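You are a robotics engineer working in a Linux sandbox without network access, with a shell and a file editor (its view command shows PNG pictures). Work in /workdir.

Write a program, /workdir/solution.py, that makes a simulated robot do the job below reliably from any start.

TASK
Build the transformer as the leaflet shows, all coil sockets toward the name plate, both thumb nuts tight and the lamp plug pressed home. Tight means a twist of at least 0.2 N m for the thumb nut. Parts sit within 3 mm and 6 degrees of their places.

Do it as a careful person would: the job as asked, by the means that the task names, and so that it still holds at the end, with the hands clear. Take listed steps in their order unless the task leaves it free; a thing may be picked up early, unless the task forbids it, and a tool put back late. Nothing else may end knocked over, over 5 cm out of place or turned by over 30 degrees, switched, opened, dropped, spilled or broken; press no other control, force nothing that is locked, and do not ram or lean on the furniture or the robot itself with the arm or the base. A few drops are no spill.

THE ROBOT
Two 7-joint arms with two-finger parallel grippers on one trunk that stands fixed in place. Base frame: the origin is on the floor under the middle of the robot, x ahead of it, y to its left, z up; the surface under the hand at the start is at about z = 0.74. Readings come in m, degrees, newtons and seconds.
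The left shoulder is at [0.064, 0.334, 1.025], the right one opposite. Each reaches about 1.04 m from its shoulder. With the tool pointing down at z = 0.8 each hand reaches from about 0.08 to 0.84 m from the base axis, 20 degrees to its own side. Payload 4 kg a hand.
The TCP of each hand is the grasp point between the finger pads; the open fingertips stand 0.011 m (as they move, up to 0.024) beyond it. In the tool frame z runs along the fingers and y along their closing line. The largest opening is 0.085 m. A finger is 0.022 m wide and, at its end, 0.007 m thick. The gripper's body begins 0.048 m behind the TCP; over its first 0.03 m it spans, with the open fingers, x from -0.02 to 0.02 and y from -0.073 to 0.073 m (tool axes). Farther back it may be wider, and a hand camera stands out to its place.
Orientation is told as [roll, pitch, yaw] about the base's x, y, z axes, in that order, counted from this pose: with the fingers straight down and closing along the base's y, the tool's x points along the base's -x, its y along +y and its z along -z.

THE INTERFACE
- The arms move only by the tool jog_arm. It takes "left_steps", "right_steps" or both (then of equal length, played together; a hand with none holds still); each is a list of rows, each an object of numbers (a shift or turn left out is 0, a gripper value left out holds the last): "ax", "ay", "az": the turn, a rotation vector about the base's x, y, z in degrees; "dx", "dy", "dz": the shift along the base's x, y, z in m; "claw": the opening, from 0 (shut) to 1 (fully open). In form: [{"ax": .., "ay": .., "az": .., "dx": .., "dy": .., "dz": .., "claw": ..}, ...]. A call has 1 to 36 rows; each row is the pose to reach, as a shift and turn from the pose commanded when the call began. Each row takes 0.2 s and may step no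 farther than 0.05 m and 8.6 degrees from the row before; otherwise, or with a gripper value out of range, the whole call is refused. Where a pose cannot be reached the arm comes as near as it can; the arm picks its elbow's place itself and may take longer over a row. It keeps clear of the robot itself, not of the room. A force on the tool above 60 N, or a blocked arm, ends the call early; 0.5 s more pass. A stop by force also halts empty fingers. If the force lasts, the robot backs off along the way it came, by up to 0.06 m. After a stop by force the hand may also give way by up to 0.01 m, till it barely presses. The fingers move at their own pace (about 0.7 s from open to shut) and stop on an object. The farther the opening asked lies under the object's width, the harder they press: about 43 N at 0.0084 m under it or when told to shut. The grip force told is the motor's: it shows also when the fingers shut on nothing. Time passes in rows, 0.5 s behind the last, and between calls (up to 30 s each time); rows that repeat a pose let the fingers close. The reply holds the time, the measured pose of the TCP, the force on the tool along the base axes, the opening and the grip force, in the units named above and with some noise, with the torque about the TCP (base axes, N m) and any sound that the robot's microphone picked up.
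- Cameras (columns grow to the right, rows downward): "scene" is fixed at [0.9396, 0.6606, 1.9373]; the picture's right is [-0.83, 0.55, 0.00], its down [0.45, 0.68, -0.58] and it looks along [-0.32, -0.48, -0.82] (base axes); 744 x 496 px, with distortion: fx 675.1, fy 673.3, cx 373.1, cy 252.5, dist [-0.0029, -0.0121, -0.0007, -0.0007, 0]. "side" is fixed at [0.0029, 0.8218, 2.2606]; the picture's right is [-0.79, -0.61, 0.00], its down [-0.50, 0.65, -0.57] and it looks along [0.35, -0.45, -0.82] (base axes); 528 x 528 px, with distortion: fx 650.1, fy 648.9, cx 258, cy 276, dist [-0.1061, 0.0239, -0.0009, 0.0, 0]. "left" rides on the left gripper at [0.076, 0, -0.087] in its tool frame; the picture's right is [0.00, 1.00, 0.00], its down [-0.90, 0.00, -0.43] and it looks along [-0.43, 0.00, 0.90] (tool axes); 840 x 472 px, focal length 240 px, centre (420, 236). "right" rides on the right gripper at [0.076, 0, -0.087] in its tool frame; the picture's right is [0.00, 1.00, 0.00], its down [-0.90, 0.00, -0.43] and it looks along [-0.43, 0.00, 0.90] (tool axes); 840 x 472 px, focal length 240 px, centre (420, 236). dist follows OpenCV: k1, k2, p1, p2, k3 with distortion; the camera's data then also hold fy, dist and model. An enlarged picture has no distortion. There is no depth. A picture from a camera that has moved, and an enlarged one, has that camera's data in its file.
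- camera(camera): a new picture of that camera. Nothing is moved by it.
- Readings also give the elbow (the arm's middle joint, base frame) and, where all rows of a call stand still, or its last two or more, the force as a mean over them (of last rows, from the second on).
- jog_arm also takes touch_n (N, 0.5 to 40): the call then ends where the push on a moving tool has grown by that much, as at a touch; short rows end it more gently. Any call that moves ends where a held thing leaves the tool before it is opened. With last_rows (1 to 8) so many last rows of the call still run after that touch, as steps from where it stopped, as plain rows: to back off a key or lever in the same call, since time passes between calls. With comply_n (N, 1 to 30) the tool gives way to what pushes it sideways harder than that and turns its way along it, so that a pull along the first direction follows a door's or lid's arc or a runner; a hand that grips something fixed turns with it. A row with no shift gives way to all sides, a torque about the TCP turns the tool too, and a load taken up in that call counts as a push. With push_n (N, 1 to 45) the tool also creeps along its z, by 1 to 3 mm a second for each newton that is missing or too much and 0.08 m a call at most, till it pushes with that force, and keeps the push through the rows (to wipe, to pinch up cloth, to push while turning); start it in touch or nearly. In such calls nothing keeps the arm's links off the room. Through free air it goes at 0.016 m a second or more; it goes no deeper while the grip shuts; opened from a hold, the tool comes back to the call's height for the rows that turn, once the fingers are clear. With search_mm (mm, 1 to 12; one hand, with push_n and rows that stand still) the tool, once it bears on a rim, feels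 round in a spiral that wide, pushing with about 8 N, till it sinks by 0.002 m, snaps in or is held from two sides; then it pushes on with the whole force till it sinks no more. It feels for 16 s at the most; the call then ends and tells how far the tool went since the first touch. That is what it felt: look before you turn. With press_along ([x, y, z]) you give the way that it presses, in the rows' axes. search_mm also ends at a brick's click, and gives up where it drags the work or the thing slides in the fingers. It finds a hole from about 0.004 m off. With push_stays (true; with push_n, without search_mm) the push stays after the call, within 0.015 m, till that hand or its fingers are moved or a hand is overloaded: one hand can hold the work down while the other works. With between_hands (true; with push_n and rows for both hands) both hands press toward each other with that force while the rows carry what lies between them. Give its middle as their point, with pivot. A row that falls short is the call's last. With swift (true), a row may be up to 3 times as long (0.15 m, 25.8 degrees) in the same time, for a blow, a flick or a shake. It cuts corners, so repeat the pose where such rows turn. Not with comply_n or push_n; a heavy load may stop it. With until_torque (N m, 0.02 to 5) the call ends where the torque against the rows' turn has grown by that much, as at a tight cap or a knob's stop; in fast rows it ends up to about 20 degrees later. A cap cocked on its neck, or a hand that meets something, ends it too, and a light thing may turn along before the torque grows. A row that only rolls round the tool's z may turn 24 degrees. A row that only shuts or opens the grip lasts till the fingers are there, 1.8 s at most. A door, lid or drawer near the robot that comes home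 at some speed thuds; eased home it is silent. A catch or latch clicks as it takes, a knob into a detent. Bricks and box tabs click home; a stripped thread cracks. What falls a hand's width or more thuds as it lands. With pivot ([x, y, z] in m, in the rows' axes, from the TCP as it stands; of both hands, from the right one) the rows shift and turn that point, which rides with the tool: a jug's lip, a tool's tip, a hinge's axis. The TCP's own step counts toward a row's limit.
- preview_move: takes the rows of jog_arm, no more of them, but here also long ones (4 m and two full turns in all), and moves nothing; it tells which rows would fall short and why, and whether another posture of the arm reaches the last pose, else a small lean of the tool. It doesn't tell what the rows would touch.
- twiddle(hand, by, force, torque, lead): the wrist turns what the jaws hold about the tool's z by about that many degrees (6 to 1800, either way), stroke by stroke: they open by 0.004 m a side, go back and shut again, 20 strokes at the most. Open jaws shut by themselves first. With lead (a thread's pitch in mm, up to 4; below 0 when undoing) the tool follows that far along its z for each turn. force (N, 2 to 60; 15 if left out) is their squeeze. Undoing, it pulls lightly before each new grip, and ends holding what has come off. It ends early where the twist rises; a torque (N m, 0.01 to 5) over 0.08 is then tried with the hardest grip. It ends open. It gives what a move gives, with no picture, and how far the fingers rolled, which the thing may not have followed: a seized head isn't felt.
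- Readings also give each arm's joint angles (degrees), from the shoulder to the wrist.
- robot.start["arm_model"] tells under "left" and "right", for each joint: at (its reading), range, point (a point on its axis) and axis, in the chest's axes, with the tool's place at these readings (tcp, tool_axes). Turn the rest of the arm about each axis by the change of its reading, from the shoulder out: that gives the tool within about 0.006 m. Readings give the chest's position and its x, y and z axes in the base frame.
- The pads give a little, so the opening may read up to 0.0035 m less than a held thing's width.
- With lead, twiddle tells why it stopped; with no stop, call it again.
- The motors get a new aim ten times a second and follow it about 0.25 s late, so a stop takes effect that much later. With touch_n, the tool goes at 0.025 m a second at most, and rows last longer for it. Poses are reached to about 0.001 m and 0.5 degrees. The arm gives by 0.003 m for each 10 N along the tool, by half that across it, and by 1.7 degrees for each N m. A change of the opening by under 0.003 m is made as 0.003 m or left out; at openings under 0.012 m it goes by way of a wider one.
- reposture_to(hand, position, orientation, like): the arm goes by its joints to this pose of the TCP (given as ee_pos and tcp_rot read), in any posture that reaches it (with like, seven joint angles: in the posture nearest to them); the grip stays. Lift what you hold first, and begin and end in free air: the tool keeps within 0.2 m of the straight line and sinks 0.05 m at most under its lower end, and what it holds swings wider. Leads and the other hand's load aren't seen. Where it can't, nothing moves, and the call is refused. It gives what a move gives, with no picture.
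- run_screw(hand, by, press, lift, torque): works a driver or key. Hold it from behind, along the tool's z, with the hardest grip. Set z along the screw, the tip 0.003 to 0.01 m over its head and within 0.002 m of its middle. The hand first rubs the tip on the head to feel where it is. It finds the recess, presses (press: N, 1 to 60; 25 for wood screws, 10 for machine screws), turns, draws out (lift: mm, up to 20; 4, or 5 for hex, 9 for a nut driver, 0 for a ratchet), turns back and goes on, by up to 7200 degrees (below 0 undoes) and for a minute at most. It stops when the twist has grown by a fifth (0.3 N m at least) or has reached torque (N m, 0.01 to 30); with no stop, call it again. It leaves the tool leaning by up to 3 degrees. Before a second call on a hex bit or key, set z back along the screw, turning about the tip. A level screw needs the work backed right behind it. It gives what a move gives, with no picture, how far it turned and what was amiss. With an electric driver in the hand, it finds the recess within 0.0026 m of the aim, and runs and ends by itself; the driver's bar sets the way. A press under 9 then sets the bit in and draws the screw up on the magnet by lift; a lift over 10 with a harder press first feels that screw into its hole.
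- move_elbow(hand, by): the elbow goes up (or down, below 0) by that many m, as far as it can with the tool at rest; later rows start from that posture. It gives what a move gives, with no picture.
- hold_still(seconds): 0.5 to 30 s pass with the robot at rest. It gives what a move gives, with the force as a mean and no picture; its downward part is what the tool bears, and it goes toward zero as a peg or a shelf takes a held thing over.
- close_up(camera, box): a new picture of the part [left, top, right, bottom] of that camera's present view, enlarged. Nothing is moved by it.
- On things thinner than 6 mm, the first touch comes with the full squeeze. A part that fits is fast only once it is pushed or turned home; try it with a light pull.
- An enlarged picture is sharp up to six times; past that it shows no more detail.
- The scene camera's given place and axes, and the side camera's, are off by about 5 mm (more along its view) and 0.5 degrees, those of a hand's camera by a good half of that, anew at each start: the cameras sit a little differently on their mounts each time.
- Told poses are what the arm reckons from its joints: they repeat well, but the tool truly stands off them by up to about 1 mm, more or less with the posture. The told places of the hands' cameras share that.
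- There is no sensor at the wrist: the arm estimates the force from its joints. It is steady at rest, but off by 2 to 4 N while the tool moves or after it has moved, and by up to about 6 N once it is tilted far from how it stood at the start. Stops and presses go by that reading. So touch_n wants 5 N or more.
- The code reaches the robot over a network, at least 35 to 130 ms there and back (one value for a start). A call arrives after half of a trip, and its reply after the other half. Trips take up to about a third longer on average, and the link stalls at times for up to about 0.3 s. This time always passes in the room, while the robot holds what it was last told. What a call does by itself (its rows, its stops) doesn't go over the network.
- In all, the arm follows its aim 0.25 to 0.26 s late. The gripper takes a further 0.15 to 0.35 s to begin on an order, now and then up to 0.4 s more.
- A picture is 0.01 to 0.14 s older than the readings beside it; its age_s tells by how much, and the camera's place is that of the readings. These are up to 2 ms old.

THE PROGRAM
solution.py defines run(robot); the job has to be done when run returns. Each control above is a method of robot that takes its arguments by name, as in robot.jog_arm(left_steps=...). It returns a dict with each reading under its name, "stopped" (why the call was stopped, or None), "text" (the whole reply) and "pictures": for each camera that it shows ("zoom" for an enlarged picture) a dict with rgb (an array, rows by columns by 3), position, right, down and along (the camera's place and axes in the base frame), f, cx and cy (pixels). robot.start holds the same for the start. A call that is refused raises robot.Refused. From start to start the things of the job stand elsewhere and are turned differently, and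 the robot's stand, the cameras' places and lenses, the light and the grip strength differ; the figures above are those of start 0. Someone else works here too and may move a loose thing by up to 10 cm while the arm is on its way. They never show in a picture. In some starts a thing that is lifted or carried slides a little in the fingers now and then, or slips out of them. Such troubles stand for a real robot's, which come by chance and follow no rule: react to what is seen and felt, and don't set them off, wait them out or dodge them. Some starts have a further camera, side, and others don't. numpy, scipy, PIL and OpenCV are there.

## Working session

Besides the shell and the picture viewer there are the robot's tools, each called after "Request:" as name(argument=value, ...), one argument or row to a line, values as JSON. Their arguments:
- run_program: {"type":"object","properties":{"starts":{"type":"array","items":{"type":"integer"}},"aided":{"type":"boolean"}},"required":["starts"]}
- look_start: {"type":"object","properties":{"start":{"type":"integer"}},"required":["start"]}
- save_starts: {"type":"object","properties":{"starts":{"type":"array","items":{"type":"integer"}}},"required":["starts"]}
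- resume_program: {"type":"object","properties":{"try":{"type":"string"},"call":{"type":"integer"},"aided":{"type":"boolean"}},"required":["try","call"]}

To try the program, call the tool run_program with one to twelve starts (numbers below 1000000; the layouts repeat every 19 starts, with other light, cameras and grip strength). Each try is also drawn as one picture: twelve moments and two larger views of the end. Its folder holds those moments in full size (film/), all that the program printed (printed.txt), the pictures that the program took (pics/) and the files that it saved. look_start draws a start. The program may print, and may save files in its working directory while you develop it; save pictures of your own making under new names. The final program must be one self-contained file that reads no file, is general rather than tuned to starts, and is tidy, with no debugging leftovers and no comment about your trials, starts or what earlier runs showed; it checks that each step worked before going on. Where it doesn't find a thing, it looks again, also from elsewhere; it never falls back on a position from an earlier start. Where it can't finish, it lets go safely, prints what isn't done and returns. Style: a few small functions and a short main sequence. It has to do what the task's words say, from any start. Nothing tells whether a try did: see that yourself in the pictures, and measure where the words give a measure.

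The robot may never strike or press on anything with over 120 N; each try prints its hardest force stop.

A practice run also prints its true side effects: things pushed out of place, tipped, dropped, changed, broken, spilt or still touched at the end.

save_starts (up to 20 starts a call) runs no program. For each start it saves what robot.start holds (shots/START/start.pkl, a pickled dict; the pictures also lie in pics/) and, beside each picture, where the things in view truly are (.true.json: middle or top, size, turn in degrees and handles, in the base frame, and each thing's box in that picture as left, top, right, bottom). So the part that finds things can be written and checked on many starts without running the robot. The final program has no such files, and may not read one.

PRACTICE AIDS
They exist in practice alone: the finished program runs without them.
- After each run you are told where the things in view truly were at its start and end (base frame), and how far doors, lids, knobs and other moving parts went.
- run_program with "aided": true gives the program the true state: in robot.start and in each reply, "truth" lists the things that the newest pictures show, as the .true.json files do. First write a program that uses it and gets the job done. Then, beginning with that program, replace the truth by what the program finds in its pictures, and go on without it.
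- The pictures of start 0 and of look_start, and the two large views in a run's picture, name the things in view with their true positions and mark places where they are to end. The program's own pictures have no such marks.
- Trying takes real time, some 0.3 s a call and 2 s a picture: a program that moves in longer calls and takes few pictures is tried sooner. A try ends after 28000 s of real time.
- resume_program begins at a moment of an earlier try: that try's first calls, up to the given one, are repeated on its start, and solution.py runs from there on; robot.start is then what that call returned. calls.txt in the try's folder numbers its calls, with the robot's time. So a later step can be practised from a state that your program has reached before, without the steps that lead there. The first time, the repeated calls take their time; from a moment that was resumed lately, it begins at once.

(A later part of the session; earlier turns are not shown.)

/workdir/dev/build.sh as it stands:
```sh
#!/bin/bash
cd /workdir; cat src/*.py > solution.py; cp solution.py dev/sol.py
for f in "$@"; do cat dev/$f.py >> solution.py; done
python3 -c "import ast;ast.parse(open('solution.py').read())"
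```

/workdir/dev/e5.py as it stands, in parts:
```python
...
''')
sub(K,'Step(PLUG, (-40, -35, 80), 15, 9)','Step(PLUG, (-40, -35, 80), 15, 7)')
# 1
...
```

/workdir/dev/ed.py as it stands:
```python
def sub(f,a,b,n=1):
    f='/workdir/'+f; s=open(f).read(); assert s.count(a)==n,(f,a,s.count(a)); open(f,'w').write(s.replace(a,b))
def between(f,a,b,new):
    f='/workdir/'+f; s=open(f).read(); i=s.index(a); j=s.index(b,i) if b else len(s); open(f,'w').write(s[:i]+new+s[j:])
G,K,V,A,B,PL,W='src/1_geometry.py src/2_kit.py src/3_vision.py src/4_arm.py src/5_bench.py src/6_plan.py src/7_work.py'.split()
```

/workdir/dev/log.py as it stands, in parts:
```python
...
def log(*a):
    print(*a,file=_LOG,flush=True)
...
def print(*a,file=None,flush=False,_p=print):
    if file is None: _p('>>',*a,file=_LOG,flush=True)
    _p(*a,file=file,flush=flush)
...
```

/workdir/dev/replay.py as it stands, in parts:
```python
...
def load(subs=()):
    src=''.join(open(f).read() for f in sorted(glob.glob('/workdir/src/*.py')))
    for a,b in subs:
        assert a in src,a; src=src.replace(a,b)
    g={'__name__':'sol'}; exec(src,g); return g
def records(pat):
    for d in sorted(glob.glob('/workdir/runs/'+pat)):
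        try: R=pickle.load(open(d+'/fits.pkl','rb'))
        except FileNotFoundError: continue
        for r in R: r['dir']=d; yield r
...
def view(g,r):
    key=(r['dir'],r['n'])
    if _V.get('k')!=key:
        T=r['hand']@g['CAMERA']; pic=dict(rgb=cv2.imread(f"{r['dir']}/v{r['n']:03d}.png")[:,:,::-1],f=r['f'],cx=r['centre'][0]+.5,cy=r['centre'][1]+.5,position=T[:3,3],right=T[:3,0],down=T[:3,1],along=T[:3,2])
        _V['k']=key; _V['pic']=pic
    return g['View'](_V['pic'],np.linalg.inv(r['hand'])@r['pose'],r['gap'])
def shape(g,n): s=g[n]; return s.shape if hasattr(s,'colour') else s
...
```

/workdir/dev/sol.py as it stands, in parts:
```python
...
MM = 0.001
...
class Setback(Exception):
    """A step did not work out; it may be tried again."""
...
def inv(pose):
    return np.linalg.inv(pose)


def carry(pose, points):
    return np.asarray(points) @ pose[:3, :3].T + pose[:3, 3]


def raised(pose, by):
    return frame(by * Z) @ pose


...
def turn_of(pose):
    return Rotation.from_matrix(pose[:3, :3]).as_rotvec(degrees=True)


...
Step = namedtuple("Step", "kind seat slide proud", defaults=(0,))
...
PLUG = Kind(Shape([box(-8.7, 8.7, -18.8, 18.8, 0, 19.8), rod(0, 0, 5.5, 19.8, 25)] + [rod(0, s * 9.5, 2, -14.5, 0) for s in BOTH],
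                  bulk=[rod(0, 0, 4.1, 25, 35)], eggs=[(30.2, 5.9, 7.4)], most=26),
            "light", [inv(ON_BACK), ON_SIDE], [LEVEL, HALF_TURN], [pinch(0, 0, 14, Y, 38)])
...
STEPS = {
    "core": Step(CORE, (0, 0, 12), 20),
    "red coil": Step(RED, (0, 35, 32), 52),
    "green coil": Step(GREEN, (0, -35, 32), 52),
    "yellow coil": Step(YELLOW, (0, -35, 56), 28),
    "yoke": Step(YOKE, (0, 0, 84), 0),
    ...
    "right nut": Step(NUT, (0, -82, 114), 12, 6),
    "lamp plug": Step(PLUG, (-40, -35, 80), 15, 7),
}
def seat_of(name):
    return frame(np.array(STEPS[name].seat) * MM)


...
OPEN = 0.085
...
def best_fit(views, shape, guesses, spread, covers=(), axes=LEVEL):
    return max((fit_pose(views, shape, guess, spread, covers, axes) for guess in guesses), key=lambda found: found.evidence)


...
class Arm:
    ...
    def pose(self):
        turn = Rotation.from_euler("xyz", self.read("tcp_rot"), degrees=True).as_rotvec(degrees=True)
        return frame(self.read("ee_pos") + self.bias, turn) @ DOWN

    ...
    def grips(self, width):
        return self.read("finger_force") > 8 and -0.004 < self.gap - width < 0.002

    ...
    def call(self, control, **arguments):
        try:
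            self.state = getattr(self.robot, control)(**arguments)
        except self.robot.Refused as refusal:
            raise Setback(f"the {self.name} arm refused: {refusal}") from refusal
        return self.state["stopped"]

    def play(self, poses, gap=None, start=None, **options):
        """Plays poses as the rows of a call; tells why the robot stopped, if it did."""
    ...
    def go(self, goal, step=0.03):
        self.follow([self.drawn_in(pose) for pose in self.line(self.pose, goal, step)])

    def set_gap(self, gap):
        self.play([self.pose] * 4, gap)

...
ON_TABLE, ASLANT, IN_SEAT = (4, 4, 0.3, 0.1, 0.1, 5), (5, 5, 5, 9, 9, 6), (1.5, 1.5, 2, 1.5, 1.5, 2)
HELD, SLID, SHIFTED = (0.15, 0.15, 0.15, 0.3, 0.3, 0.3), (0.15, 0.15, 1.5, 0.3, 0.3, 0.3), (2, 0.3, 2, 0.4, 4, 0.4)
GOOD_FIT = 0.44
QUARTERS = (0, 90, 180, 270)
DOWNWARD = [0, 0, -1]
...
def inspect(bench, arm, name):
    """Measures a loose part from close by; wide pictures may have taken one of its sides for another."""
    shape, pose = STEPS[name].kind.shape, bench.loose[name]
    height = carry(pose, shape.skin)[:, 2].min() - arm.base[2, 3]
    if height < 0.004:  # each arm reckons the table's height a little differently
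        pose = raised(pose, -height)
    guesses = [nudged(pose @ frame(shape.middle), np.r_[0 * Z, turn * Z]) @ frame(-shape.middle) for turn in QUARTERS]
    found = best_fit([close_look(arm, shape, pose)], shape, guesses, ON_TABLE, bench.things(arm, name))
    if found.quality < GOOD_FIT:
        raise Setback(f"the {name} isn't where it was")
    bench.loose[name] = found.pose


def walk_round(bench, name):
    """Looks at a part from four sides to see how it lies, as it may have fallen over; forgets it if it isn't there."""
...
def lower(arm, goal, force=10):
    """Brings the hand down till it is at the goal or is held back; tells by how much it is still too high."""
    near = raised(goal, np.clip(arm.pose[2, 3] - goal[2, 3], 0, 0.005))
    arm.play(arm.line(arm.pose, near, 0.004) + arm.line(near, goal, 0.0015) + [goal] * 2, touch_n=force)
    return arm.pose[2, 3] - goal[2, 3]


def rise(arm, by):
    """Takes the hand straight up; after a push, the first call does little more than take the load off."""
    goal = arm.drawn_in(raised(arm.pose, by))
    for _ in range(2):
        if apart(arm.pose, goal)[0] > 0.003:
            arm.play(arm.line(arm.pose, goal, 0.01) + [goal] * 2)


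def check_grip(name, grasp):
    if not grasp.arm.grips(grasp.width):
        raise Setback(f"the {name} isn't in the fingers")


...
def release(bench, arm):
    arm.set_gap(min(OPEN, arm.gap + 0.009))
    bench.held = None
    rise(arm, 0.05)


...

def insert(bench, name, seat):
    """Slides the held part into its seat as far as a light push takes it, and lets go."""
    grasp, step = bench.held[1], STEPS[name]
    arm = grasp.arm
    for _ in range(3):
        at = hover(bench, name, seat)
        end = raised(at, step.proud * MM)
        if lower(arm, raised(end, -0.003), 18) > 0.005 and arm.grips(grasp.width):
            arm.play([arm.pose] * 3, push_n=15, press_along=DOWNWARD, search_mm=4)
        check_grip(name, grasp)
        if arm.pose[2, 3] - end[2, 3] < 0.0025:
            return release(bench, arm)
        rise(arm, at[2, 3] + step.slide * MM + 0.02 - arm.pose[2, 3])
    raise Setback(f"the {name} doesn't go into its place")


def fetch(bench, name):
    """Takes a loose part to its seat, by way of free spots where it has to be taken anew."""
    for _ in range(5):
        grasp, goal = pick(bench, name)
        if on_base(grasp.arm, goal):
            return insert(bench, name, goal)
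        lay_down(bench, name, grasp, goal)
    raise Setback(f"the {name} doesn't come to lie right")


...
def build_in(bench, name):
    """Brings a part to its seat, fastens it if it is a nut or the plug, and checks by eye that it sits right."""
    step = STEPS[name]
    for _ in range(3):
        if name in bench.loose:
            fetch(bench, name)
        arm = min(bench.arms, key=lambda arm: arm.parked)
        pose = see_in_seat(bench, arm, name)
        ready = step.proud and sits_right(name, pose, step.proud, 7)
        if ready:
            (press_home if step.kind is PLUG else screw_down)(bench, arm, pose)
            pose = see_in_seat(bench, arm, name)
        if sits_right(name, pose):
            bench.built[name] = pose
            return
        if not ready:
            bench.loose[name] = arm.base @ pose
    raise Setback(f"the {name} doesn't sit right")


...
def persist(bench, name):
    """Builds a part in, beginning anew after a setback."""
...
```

```bash
cd /workdir && grep -h "best CORE" runs/022_*/log.txt | awk '{print $4,$6,$7}' | sort | awk '{a[$1]=a[$1]" "$2"/"$3} END{for(k in a) print k":"a[k]}' | sed 's/q=//g; s/e=//g' | cut -c1-700; ls runs/022_start53/f*CORE*; cat dev/mont.py
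```

```text
1: 0.58/70/-999 0.62/81/-999 0.63/62/-999 0.63/74/-999 0.64/66/-999 0.64/70/-999 0.64/71/-999 0.65/85/-999 0.66/75/-999 0.67/69/-999 0.67/71/-999 0.67/77/-999 0.68/79/-999 0.69/71/-999 0.69/81/-999 0.70/78/-999 0.70/84/-999 0.71/80/-999 0.72/77/-999 0.73/94/-999 0.73/95/-999 0.75/92/-999 0.77/91/-999 0.82/98/-999
4: 0.62/128/128 0.64/130/130 0.64/131/131 0.64/131/131 0.65/127/127 0.65/128/128 0.65/145/145 0.68/142/142 0.69/140/140 0.72/140/140 0.73/133/133 0.76/142/142
5: 0.48/240/127 0.50/240/80 0.51/241/11 0.51/254/86 0.52/243/119 0.52/257/25 0.53/241/75 0.55/254/41 0.55/269/19 0.55/277/63 0.56/247/57 0.58/261/39
7: 0.58/70/42 0.61/64/45 0.61/71/43 0.62/65/42 0.64/71/36 0.65/66/49 0.65/66/51 0.65/72/42 0.65/75/45 0.66/70/32 0.66/71/28 0.66/74/48 0.66/75/40 0.66/75/47 0.66/75/48 0.67/70/30 0.67/84/42 0.68/73/40 0.68/74/30 0.68/78/25 0.68/80/50 0.68/81/39 0.68/82/54 0.69/78/45 0.69/82/45 0.69/83/30 0.69/86/26 0.70/71/32 0.70/78/57 0.70/82/26 0.70/82/34 0.71/79/41 0.71/83/30 0.71/85/41 0.73/82/45 0.74/77/29 0.74/79/26 0.74/95/27 0.75/82/34 0.75/95/66 0.76/92/44 0.76/93/64 0.77/91/69 0.78/91/40 0.78/93/26 0.80/92/72 0.82/96/66 0.83/96/28
runs/022_start53/f039_CORE.jpg
runs/022_start53/f043_CORE.jpg
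runs/022_start53/f047_CORE.jpg
runs/022_start53/f054_CORE.jpg
runs/022_start53/f056_CORE.jpg
runs/022_start53/f066_CORE.jpg
runs/022_start53/f072_CORE.jpg
runs/022_start53/f074_CORE.jpg
runs/022_start53/f083_CORE.jpg
runs/022_start53/f090_CORE.jpg
runs/022_start53/f093_CORE.jpg
runs/022_start53/f110_CORE.jpg
runs/022_start53/f116_CORE.jpg
runs/022_start53/f118_CORE.jpg
runs/022_start53/f127_CORE.jpg
runs/022_start53/f133_CORE.jpg
runs/022_start53/f136_CORE.jpg
runs/022_start53/f148_CORE.jpg
runs/022_start53/f154_CORE.jpg
runs/022_start53/f156_CORE.jpg
runs/022_start53/f169_CORE.jpg
runs/022_start53/f176_CORE.jpg
runs/022_start53/f179_CORE.jpg
runs/022_start53/f187_CORE.jpg
runs/022_start53/f190_CORE.jpg
runs/022_start53/f199_CORE.jpg
runs/022_start53/f206_CORE.jpg
runs/022_start53/f208_CORE.jpg
runs/022_start53/f216_CORE.jpg
runs/022_start53/f218_CORE.jpg
import sys
from PIL import Image
# mont.py out cols [r] files...
out=sys.argv[1]; cols=int(sys.argv[2]); fs=sys.argv[3:]; rot=False; sc=1.0
if fs[0]=='r': rot=True; fs=fs[1:]
if fs[0].startswith('s='): sc=float(fs[0][2:]); fs=fs[1:]
ims=[Image.open(f).convert('RGB') for f in fs]
if rot: ims=[i.rotate(180) for i in ims]
if sc!=1: ims=[i.resize((int(i.width*sc),int(i.height*sc)),Image.LANCZOS) for i in ims]
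w=max(i.width for i in ims); h=max(i.height for i in ims)
W=Image.new('RGB',(w*cols,h*((len(ims)+cols-1)//cols)))
for j,im in enumerate(ims): W.paste(im,((j%cols)*w,(j//cols)*h))
W.save(out)
```

```bash
cd /workdir/runs/022_start53 && python3 ../../dev/mont.py /tmp/m.png 2 s=1.0 f054_CORE.jpg f056_CORE.jpg $(ls f*PLUG.jpg | tail -2)
```

```text
(no output)
```

View /tmp/m.png

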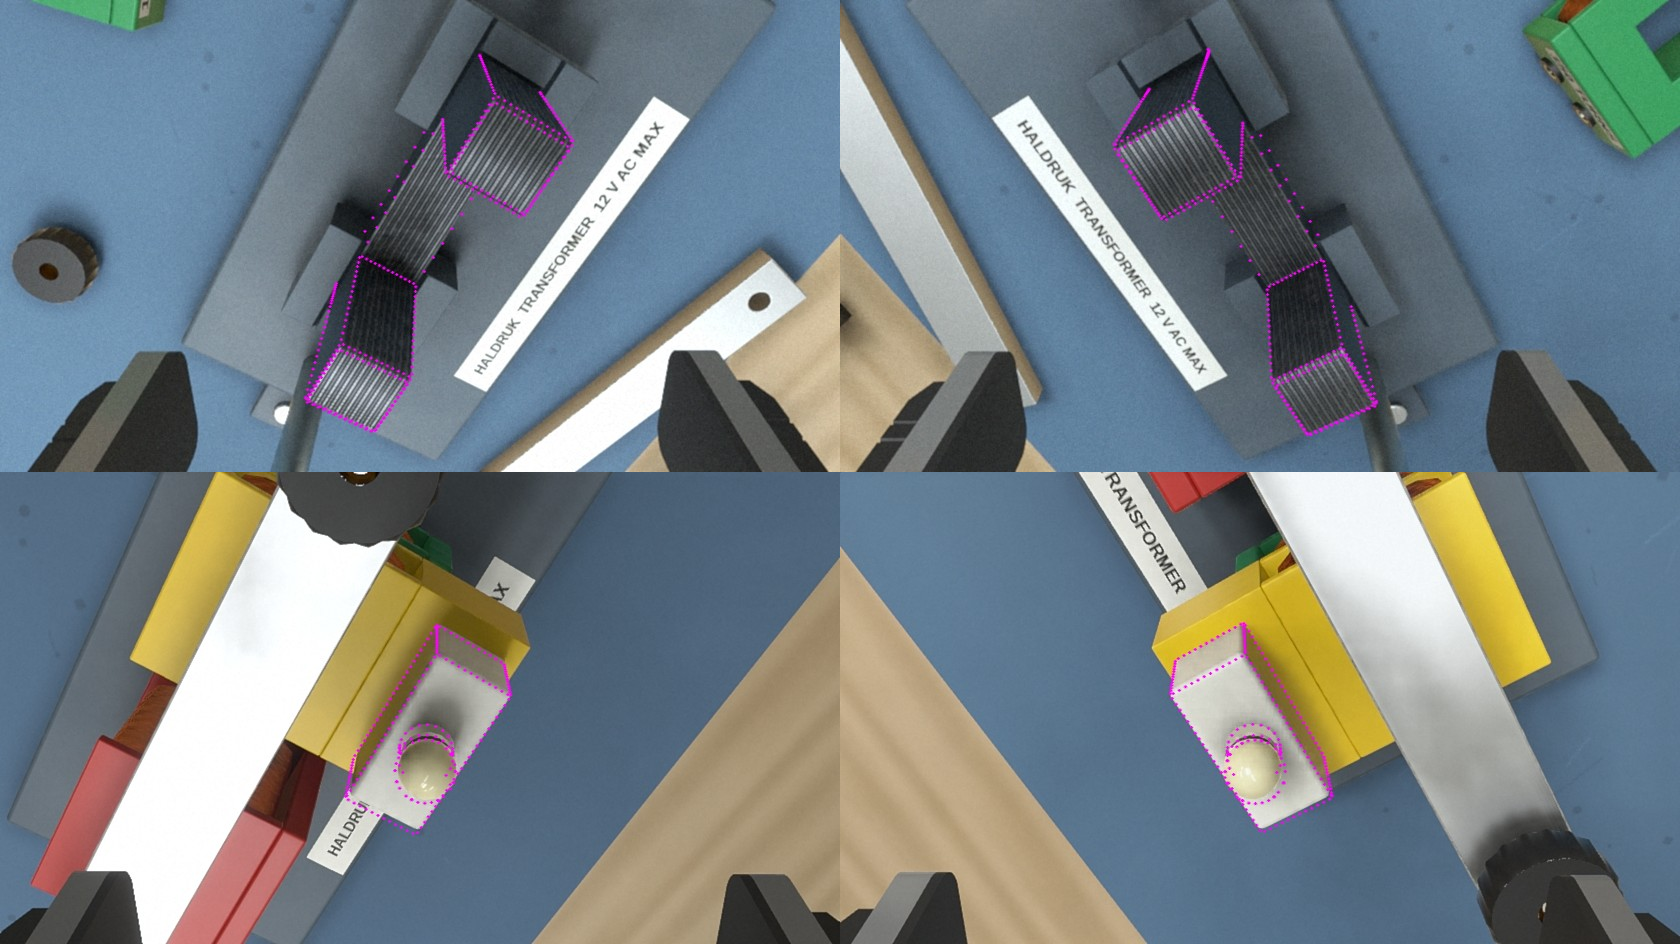

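```bash
cd /workdir/dev && cat > empty.py <<'EOF'
from replay import *
np.set_printoptions(precision=2,suppress=True,linewidth=200)
g=load(); globals().update({k:g[k] for k in 'frame inv raised STEPS seat_of best_fit IN_SEAT MM'.split()})
names=list(STEPS)
for d in sorted(glob.glob('/workdir/runs/'+sys.argv[1])):
    R=list(records(d.split('/')[-1])); out=[]; seen=set()
    first={}
    for r in R:
        if r['more'] and len(r['more'])==1 and r['n'] not in seen:
            seen.add(r['n']); k=len(r['covers'])-1
            first[k]=r
    def views(r): return [view(g,r)]+[view(g,dict(m,dir=r['dir'])) for m in r['more']]
    # empty core seat: calibration pictures
    b=[r for r in R if r['shape']=='BASE'][0]; base=b['result'][0]
    f=best_fit([view(g,b)],STEPS['core'].kind.shape,[raised(base@seat_of('core'),u*MM) for u in range(0,21,5)],IN_SEAT,[(g['BASE'].shape,base)])
    out.append(f'core {f.quality:.2f}/{f.evidence:.0f}')
    for k,r in first.items():
        if k+1>=len(names) or k in(6,7): continue
        for n in [names[k+1]]+(['lamp plug'] if k==5 else []):
            st=STEPS[n]; base=r['covers'][0][1]
            cov=[(shape(g,a),p) for a,p in r['covers']]+[(shape(g,r['shape']),base@seat_of(names[k]))]
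            f=best_fit(views(r),st.kind.shape,[raised(base@seat_of(n),u*MM) for u in range(0,st.slide+1,5)],IN_SEAT,cov)
            out.append(f'{n[:4]} {f.quality:.2f}/{f.evidence:.0f}')
    print(d[-2:],*out,flush=True)
EOF
(timeout 560 python3 empty.py '022_start4[6-9]' > /tmp/h1.txt 2>&1 &  timeout 560 python3 empty.py '022_start5[0-3]' > /tmp/h2.txt 2>&1; wait); cat /tmp/h1.txt /tmp/h2.txt | cut -c1-220 | head -30; cd ..; grep -h -B1 "in seat" runs/022_*/log.txt | grep best | awk '{split($7,a,"[=/]"); if(!($2 in m)||a[2]+0<m[$2]) m[$2]=a[2]+0} END{for(k in m) print k,m[k]}'
```

```text
46 core 0.22/-38 red  0.23/-46 gree 0.29/-5 yell 0.34/19 yoke 0.25/-8 clam 0.65/18 left 0.13/-35 lamp 0.12/-99
47 core 0.23/-34 red  0.23/-52 gree 0.32/-5 yell 0.37/17 yoke 0.28/0 clam 0.59/15 left 0.14/-37 lamp 0.11/-109
48 core 0.27/-15 red  0.22/-46 gree 0.22/-14 yell 0.31/8 yoke 0.32/-1 clam 0.63/17 left 0.15/-28 lamp 0.09/-81
49 core 0.21/-48 red  0.20/-59 gree 0.25/-11 yell 0.32/14 yoke 0.30/-2 clam 0.58/15 left 0.15/-42 lamp 0.09/-85
50 core 0.14/-68 red  0.24/-39 gree 0.31/-7 yell 0.37/48 yoke 0.28/-2 clam 0.62/15 left 0.15/-38 lamp 0.13/-90
51 core 0.15/-61 red  0.22/-60 gree 0.32/-2 yell 0.29/-24 yoke 0.25/-7 clam 0.58/16 left 0.15/-34 lamp 0.10/-81
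52 core 0.15/-67 red  0.25/-50 gree 0.30/-6 yell 0.32/13 yoke 0.27/2 clam 0.63/17 left 0.13/-37 lamp 0.09/-92
53 core 0.16/-65 red  0.24/-52 gree 0.25/-11 yell 0.35/13 yoke 0.26/-5 clam 0.64/17 left 0.20/-24 lamp 0.18/-58
NUT 104
CORE 240
YOKE 99
RED 248
GREEN 215
BAR 97
PLUG 147
YELLOW 344
```

```bash
cd /workdir && cat dev/slips.py; python3 dev/slips.py 019 021 022 2>&1 | cut -c1-220 | head -50
```

```text
import re,glob,sys
for d in sorted(sum((glob.glob(f'/workdir/runs/{p}_*') for p in sys.argv[1:]),[])):
    try: L=open(d+'/log.txt').read().split('\n')
    except FileNotFoundError: continue
    calls=[(i,l) for i,l in enumerate(L) if re.match(r'  #\d+ t',l)]
    G=lambda l:tuple(map(float,re.search(r' g([\d.]+)/(-?[\d.]+)',l).groups())); T=lambda l:float(re.search(r' t([\d.]+)',l)[1]); P=lambda l:re.search(r'-> \[(.*?)\]',l)[1].split()
    for k,(i,l) in enumerate(calls):
        if k>1 and G(calls[k-1][1])[1]>25 and calls[k-1][1].split()[2]==l.split()[2] and ('left the tool' in l or G(l)[0]<G(calls[k-1][1])[0]-5):
            j=k-1
            while G(calls[j-1][1])[1]>25: j-=1
            name=[x for x in L[:i] if x.startswith('==')][-1]
            print(d[-11:],name[3:],f'calls since grip {k-j} t {T(calls[k-1][1])-T(calls[j][1]):.1f}..{T(l)-T(calls[j][1]):.1f}','from',*P(calls[j][1]),'to',*P(l),re.search(r'jog_\d+',l)[0],*re.findall(r'in row \d+',l))
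019_start19 core calls since grip 3 t 5.6..7.7 from 738.4 244.7 771.6 to 635.2 -8.7 833.7 jog_10 in row 8
019_start19 green coil calls since grip 2 t 1.9..4.9 from 752.1 46.6 762.6 to 708.2 14.4 862.5 jog_10 in row 10
019_start26 green coil calls since grip 1 t 0.0..2.0 from 701.5 53.5 763.7 to 701.4 53.5 793.8 jog_6 in row 6
019_start26 yellow coil calls since grip 4 t 6.5..7.9 from 790.1 -299.2 757.8 to 608. -47.6 905.8 jog_10 in row 4
019_start34 left nut calls since grip 2 t 1.9..3.6 from 682. 84.6 768.3 to 656.9 81.2 864.3 jog_16 in row 6
021_start26 green coil calls since grip 2 t 2.3..4.7 from 700.9 53.6 763.9 to 680.8 46.4 830.8 jog_22 in row 7
021_start26 green coil calls since grip 1 t 0.0..2.1 from 687.5 39.5 764.1 to 687.6 39.6 798.9 jog_6 in row 6
021_start41 core calls since grip 1 t 0.0..1.8 from 670.6 -87. 772. to 671.1 -87.8 807.8 jog_6 in row 5
021_start41 green coil calls since grip 2 t 2.2..5.3 from 553.6 -243.2 763.7 to 576.2 -119.9 921.7 jog_19 in row 13
022_start49 yellow coil calls since grip 2 t 3.2..5.1 from 547.5 -167.2 758.3 to 551.3 -136.1 863.4 jog_13 in row 6
022_start51 yoke calls since grip 1 t 0.0..2.3 from 772.9 232. 767.9 to 773. 232.1 802.9 jog_6 in row 5
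022_start51 yoke calls since grip 3 t 6.7..8.1 from 773.4 232.3 768.5 to 662.7 90.9 838.3 jog_22 in row 4
022_start51 left nut calls since grip 2 t 2.6..5.1 from 627.2 231.6 767.7 to 608.1 160.3 863.9 jog_21 in row 10
```

```bash
cd /workdir && f(){ grep -B${2:-3} -A${3:-3} "left the tool" runs/$1/log.txt | grep -v "     fit\|best\|plan" | sed -E 's/ q\[[^]]*\]//; s/ M\[[^]]*\]//; s/; the commanded.*//' | cut -c1-200 | head -${4:-14}; }; f 019_start19 4 3 9; echo; grep -B6 -A4 "608.  -47.6" runs/019_start26/log.txt | grep -v "     fit\|plan" | sed -E 's/ q\[[^]]*\]//; s/ M\[[^]]*\]//; s/; the commanded.*//' | cut -c1-200; echo; grep -A22 "576.2 -119.9" runs/021_start41/log.txt | grep -E "truth|found|jog_19" | cut -c1-220; grep -h "heard" runs/022_*/log.txt | grep -v snap | sed -E 's/ q\[[^]]*\]//; s/ M\[[^]]*\]//; s/; the commanded.*//' | cut -c1-160
```

```text
       truth horseshoe core (659, 44, 924) 111.0 (90, 20, 72) {'tilt': 0, 'foot_top_z': [0.888, 0.96]}
  #45 t102.2 l jog_15  -> [657.9  45.9 919.3] [ -0.2   0.1 110.7] F[ 1.8 -0.1 -4.3] g19.9/41.0 L0.31 
       truth horseshoe core (531, 26, 750) 87.0 (90, 20, 72) {'tilt': 89, 'foot_top_z': [0.74, 0.761]}
       truth clamp bar (442, 57, 745) -143.0 (190, 22, 10) {'tilt': 0, 'foot_top_z': [0.74, 0.75]}
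  #46 t104.3 l jog_10  -> [635.2  -8.7 833.7] [-0.2  0.5 90.2] F[1.  0.1 0.2] g7.9/0.2 L0.34 stopped in row 8 (left hand): the held thing left the tool
>> core: the left hand didn't get through: stopped in row 8 (left hand): the held thing left the tool
  #47 t106.0 l jog_4  -> [635.2  -8.8 833.7] [-0.2  0.5 90.2] F[1.  0.1 0.4] g17.3/0.0 L0.34 
  #48 t108.2 l jog_8  -> [635.1  -8.7 883.7] [-0.2  0.5 90.2] F[ 0.5 -0.6 -0.2] g17.3/0.0 L0.34 
  #49 t112.8 l jog_20  -> [ 459.9  169.9 1039.7] [  0.2  -0.1 179.9] F[ 0.1 -0.4  0.5] g85.2/0.1 L0.23 

       truth yellow coil (714, -192, 783) -142.0 (48, 76, 24) {'tilt': 0, 'foot_top_z': [0.771, 0.795]}
  #128 t278.8 r jog_8  -> [ 712.7 -193.   788.8] [   0.1   10.2 -142. ] F[ 0.7 -2.9  0. ] g76.0/49.4 L0.14 
       truth yellow coil (647, -101, 894) -118.0 (48, 76, 24) {'tilt': 0, 'foot_top_z': [0.882, 0.907]}
  #129 t281.1 r jog_9  -> [ 646.7 -101.3  900. ] [   0.1   10.5 -118.4] F[-1.1 -1.9 -3.1] g76.0/50.3 L0.16 
       truth yellow coil (535, -168, 755) 58.0 (48, 76, 24) {'tilt': 172, 'foot_top_z': [0.74, 0.77]}
       truth thumb nut (531, -95, 748) -73.0 (26, 26, 14) {'tilt': 9, 'foot_top_z': [0.739, 0.757]}
  #130 t282.5 r jog_10  -> [608.  -47.6 905.8] [   0.    10.5 -104.1] F[-1.1  0.4 -0.2] g65.3/0.0 L0.18 heard: thud stopped in row 4 (right hand): the held thing left the tool
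>> yellow coil: the right hand didn't get through: stopped in row 4 (right hand): the held thing left the tool
       truth yellow coil (533, -172, 752) 58.0 (48, 76, 24) {'tilt': 180, 'foot_top_z': [0.74, 0.764]}
       truth thumb nut (534, -85, 747) -126.0 (26, 26, 14) {'tilt': 0, 'foot_top_z': [0.74, 0.754]}
  #131 t284.2 r jog_4  -> [607.9 -47.6 905.7] [   0.    10.5 -104.1] F[-1.   0.4 -0.1] g74.4/0.1 L0.18 

  #105 t242.0 r jog_19  -> [ 576.2 -119.9  921.7] [ 0.4  0.7 79.4] F[1.2 0.  0. ] M[-0.05  0.07  0.14] g44.5/0.1 q[23, 40, 1, 72, 0, 69, -123] L0.36 heard: thud stopped in row 13 (right hand): the held thing left the too
       truth green coil (319, -392, 752) 166.0 (48, 55, 24) {'tilt': 0, 'foot_top_z': [0.74, 0.764]}
  #108 t250.2 r jog_19  -> [ 460.1 -169.5 1040.1] [   0.     0.1 -180. ] F[ 1.3  1.2 -0.8] M[-0.14  0.3   0.17] g85.3/0.0 q[5, 19, -23, 86, 8, 76, -29] L0.27 
  #112 t258.4 r jog_19  -> [ 390.4 -387.3 1048.3] [  -0.2    4.2 -179.9] F[0.4 1.5 0.5] M[-0.3   0.07  0.09] g85.3/0.1 q[-26, 2, -15, 104, 0, 70, 11] L0.25 
   found {'left nu': [727, 103, 747], 'yoke': [629, 294, 750], 'right n': [461, -75, 747], 'yellow ': [433, -187, 752], 'clamp b': [370, 118, 745], 'green c': [317, -393, 752], 'lamp pl': [626, -473, 749]}
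```

```bash
cd /workdir/dev && cat > e6.py <<'EOF'
from ed import *
sub(K,'Step(PLUG, (-40, -35, 80), 15, 7)','Step(PLUG, (-40, -35, 80), 15, 9)')
between(W,'def insert','def fetch','''def insert(bench, name, seat):
    """Slides the held part into its seat as far as a light push takes it, and lets go."""
    grasp, step = bench.held[1], STEPS[name]
    arm = grasp.arm
    for _ in range(3):
        at = hover(bench, name, seat)
        end = at[2, 3] + step.proud * MM
        lower(arm, raised(at, 0.003 if step.proud else -0.003), 18)
        if arm.pose[2, 3] > end + 0.002 and arm.grips(grasp.width):
            arm.play([arm.pose] * 3, push_n=15, press_along=DOWNWARD, search_mm=4)
        check_grip(name, grasp)
        if arm.pose[2, 3] < end + 0.0025:
            return release(bench, arm)
        rise(arm, at[2, 3] + step.slide * MM + 0.02 - arm.pose[2, 3])
    raise Setback(f"the {name} doesn't go into its place")


''')
sub(W,'''    if found.quality < GOOD_FIT:
        raise Setback(f"the {name} isn't seen in its place")''','''    if found.evidence < PLAIN_EVIDENCE:
        raise Setback(f"the {name} isn't seen in its place")''')
sub(W,'GOOD_FIT = 0.44\n','GOOD_FIT, PLAIN_EVIDENCE = 0.44, 60\n')
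sub(W,'''    if name in bench.loose:
        walk_round(bench, name)
''','''    if name in bench.loose:
        walk_round(bench, name)
    if name == "clamp bar" and name in bench.loose:  # it may have hit the yoke, which nothing holds yet
        del bench.built["yoke"]
        persist(bench, "yoke")
''')
EOF
python3 e6.py; cat > drop.py <<'EOF'

# ---- dev: let parts go on the way, mostly near the base
_DROP={}; _RNG=[None]; _ARMED=[None]
_hover=hover
def hover(b,name,seat):
    if _RNG[0] is None: _RNG[0]=np.random.default_rng(int(b.arms[0].wide['rgb'].astype(int).sum())%100000+_SEED)
    if name not in _DROP:
        _DROP[name]=1
        if _RNG[0].random()<_P: _ARMED[0]=b
    return _hover(b,name,seat)
_follow=Arm.follow
def follow(self,poses,gap=None):
    b=_ARMED[0]
    if b is None or b.held[1].arm is not self: return _follow(self,poses,gap)
    _ARMED[0]=None; rng=_RNG[0]
    loc=np.array([carry(inv(self.base),p[:3,3]) for p in poses])
    near=np.flatnonzero((abs(loc[:,0]+.007)<.075)&(abs(loc[:,1])<.125))
    k=int(rng.choice(near)) if len(near) and rng.random()<.85 else int(rng.integers(len(poses)))
    k=max(k-2,1); w=b.held[1].width
    if k>22: _follow(self,poses[:k-8],gap); poses=poses[k-8:]; k=8
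    start=self.pose; rows=[]
    for i,p in enumerate(poses[:k+4]+poses[:k+4][-1:]*3):
        m=np.r_[p[:3,3]-start[:3,3],turn_of(p@inv(start))]; rows.append(dict(zip(("dx","dy","dz","ax","ay","az"),m.tolist())))
        if i>=k: rows[-1]['claw']=min(1,(w+.015)/OPEN)
    log('DROP',b.held[0],'at',(carry(inv(self.base),poses[min(k+2,len(poses)-1)][:3,3])*1000).round())
    self.call('jog_arm',**{self.name+'_steps':rows}); self.set_gap(min(OPEN,w+.015))
    raise Setback('dev drop')
Arm.follow=follow
_P=0.45; _SEED=0
EOF
cd .. && dev/build.sh log drop && rm -rf /tmp/src_023 && cp -r src /tmp/src_023
```

```text
(no output)
```

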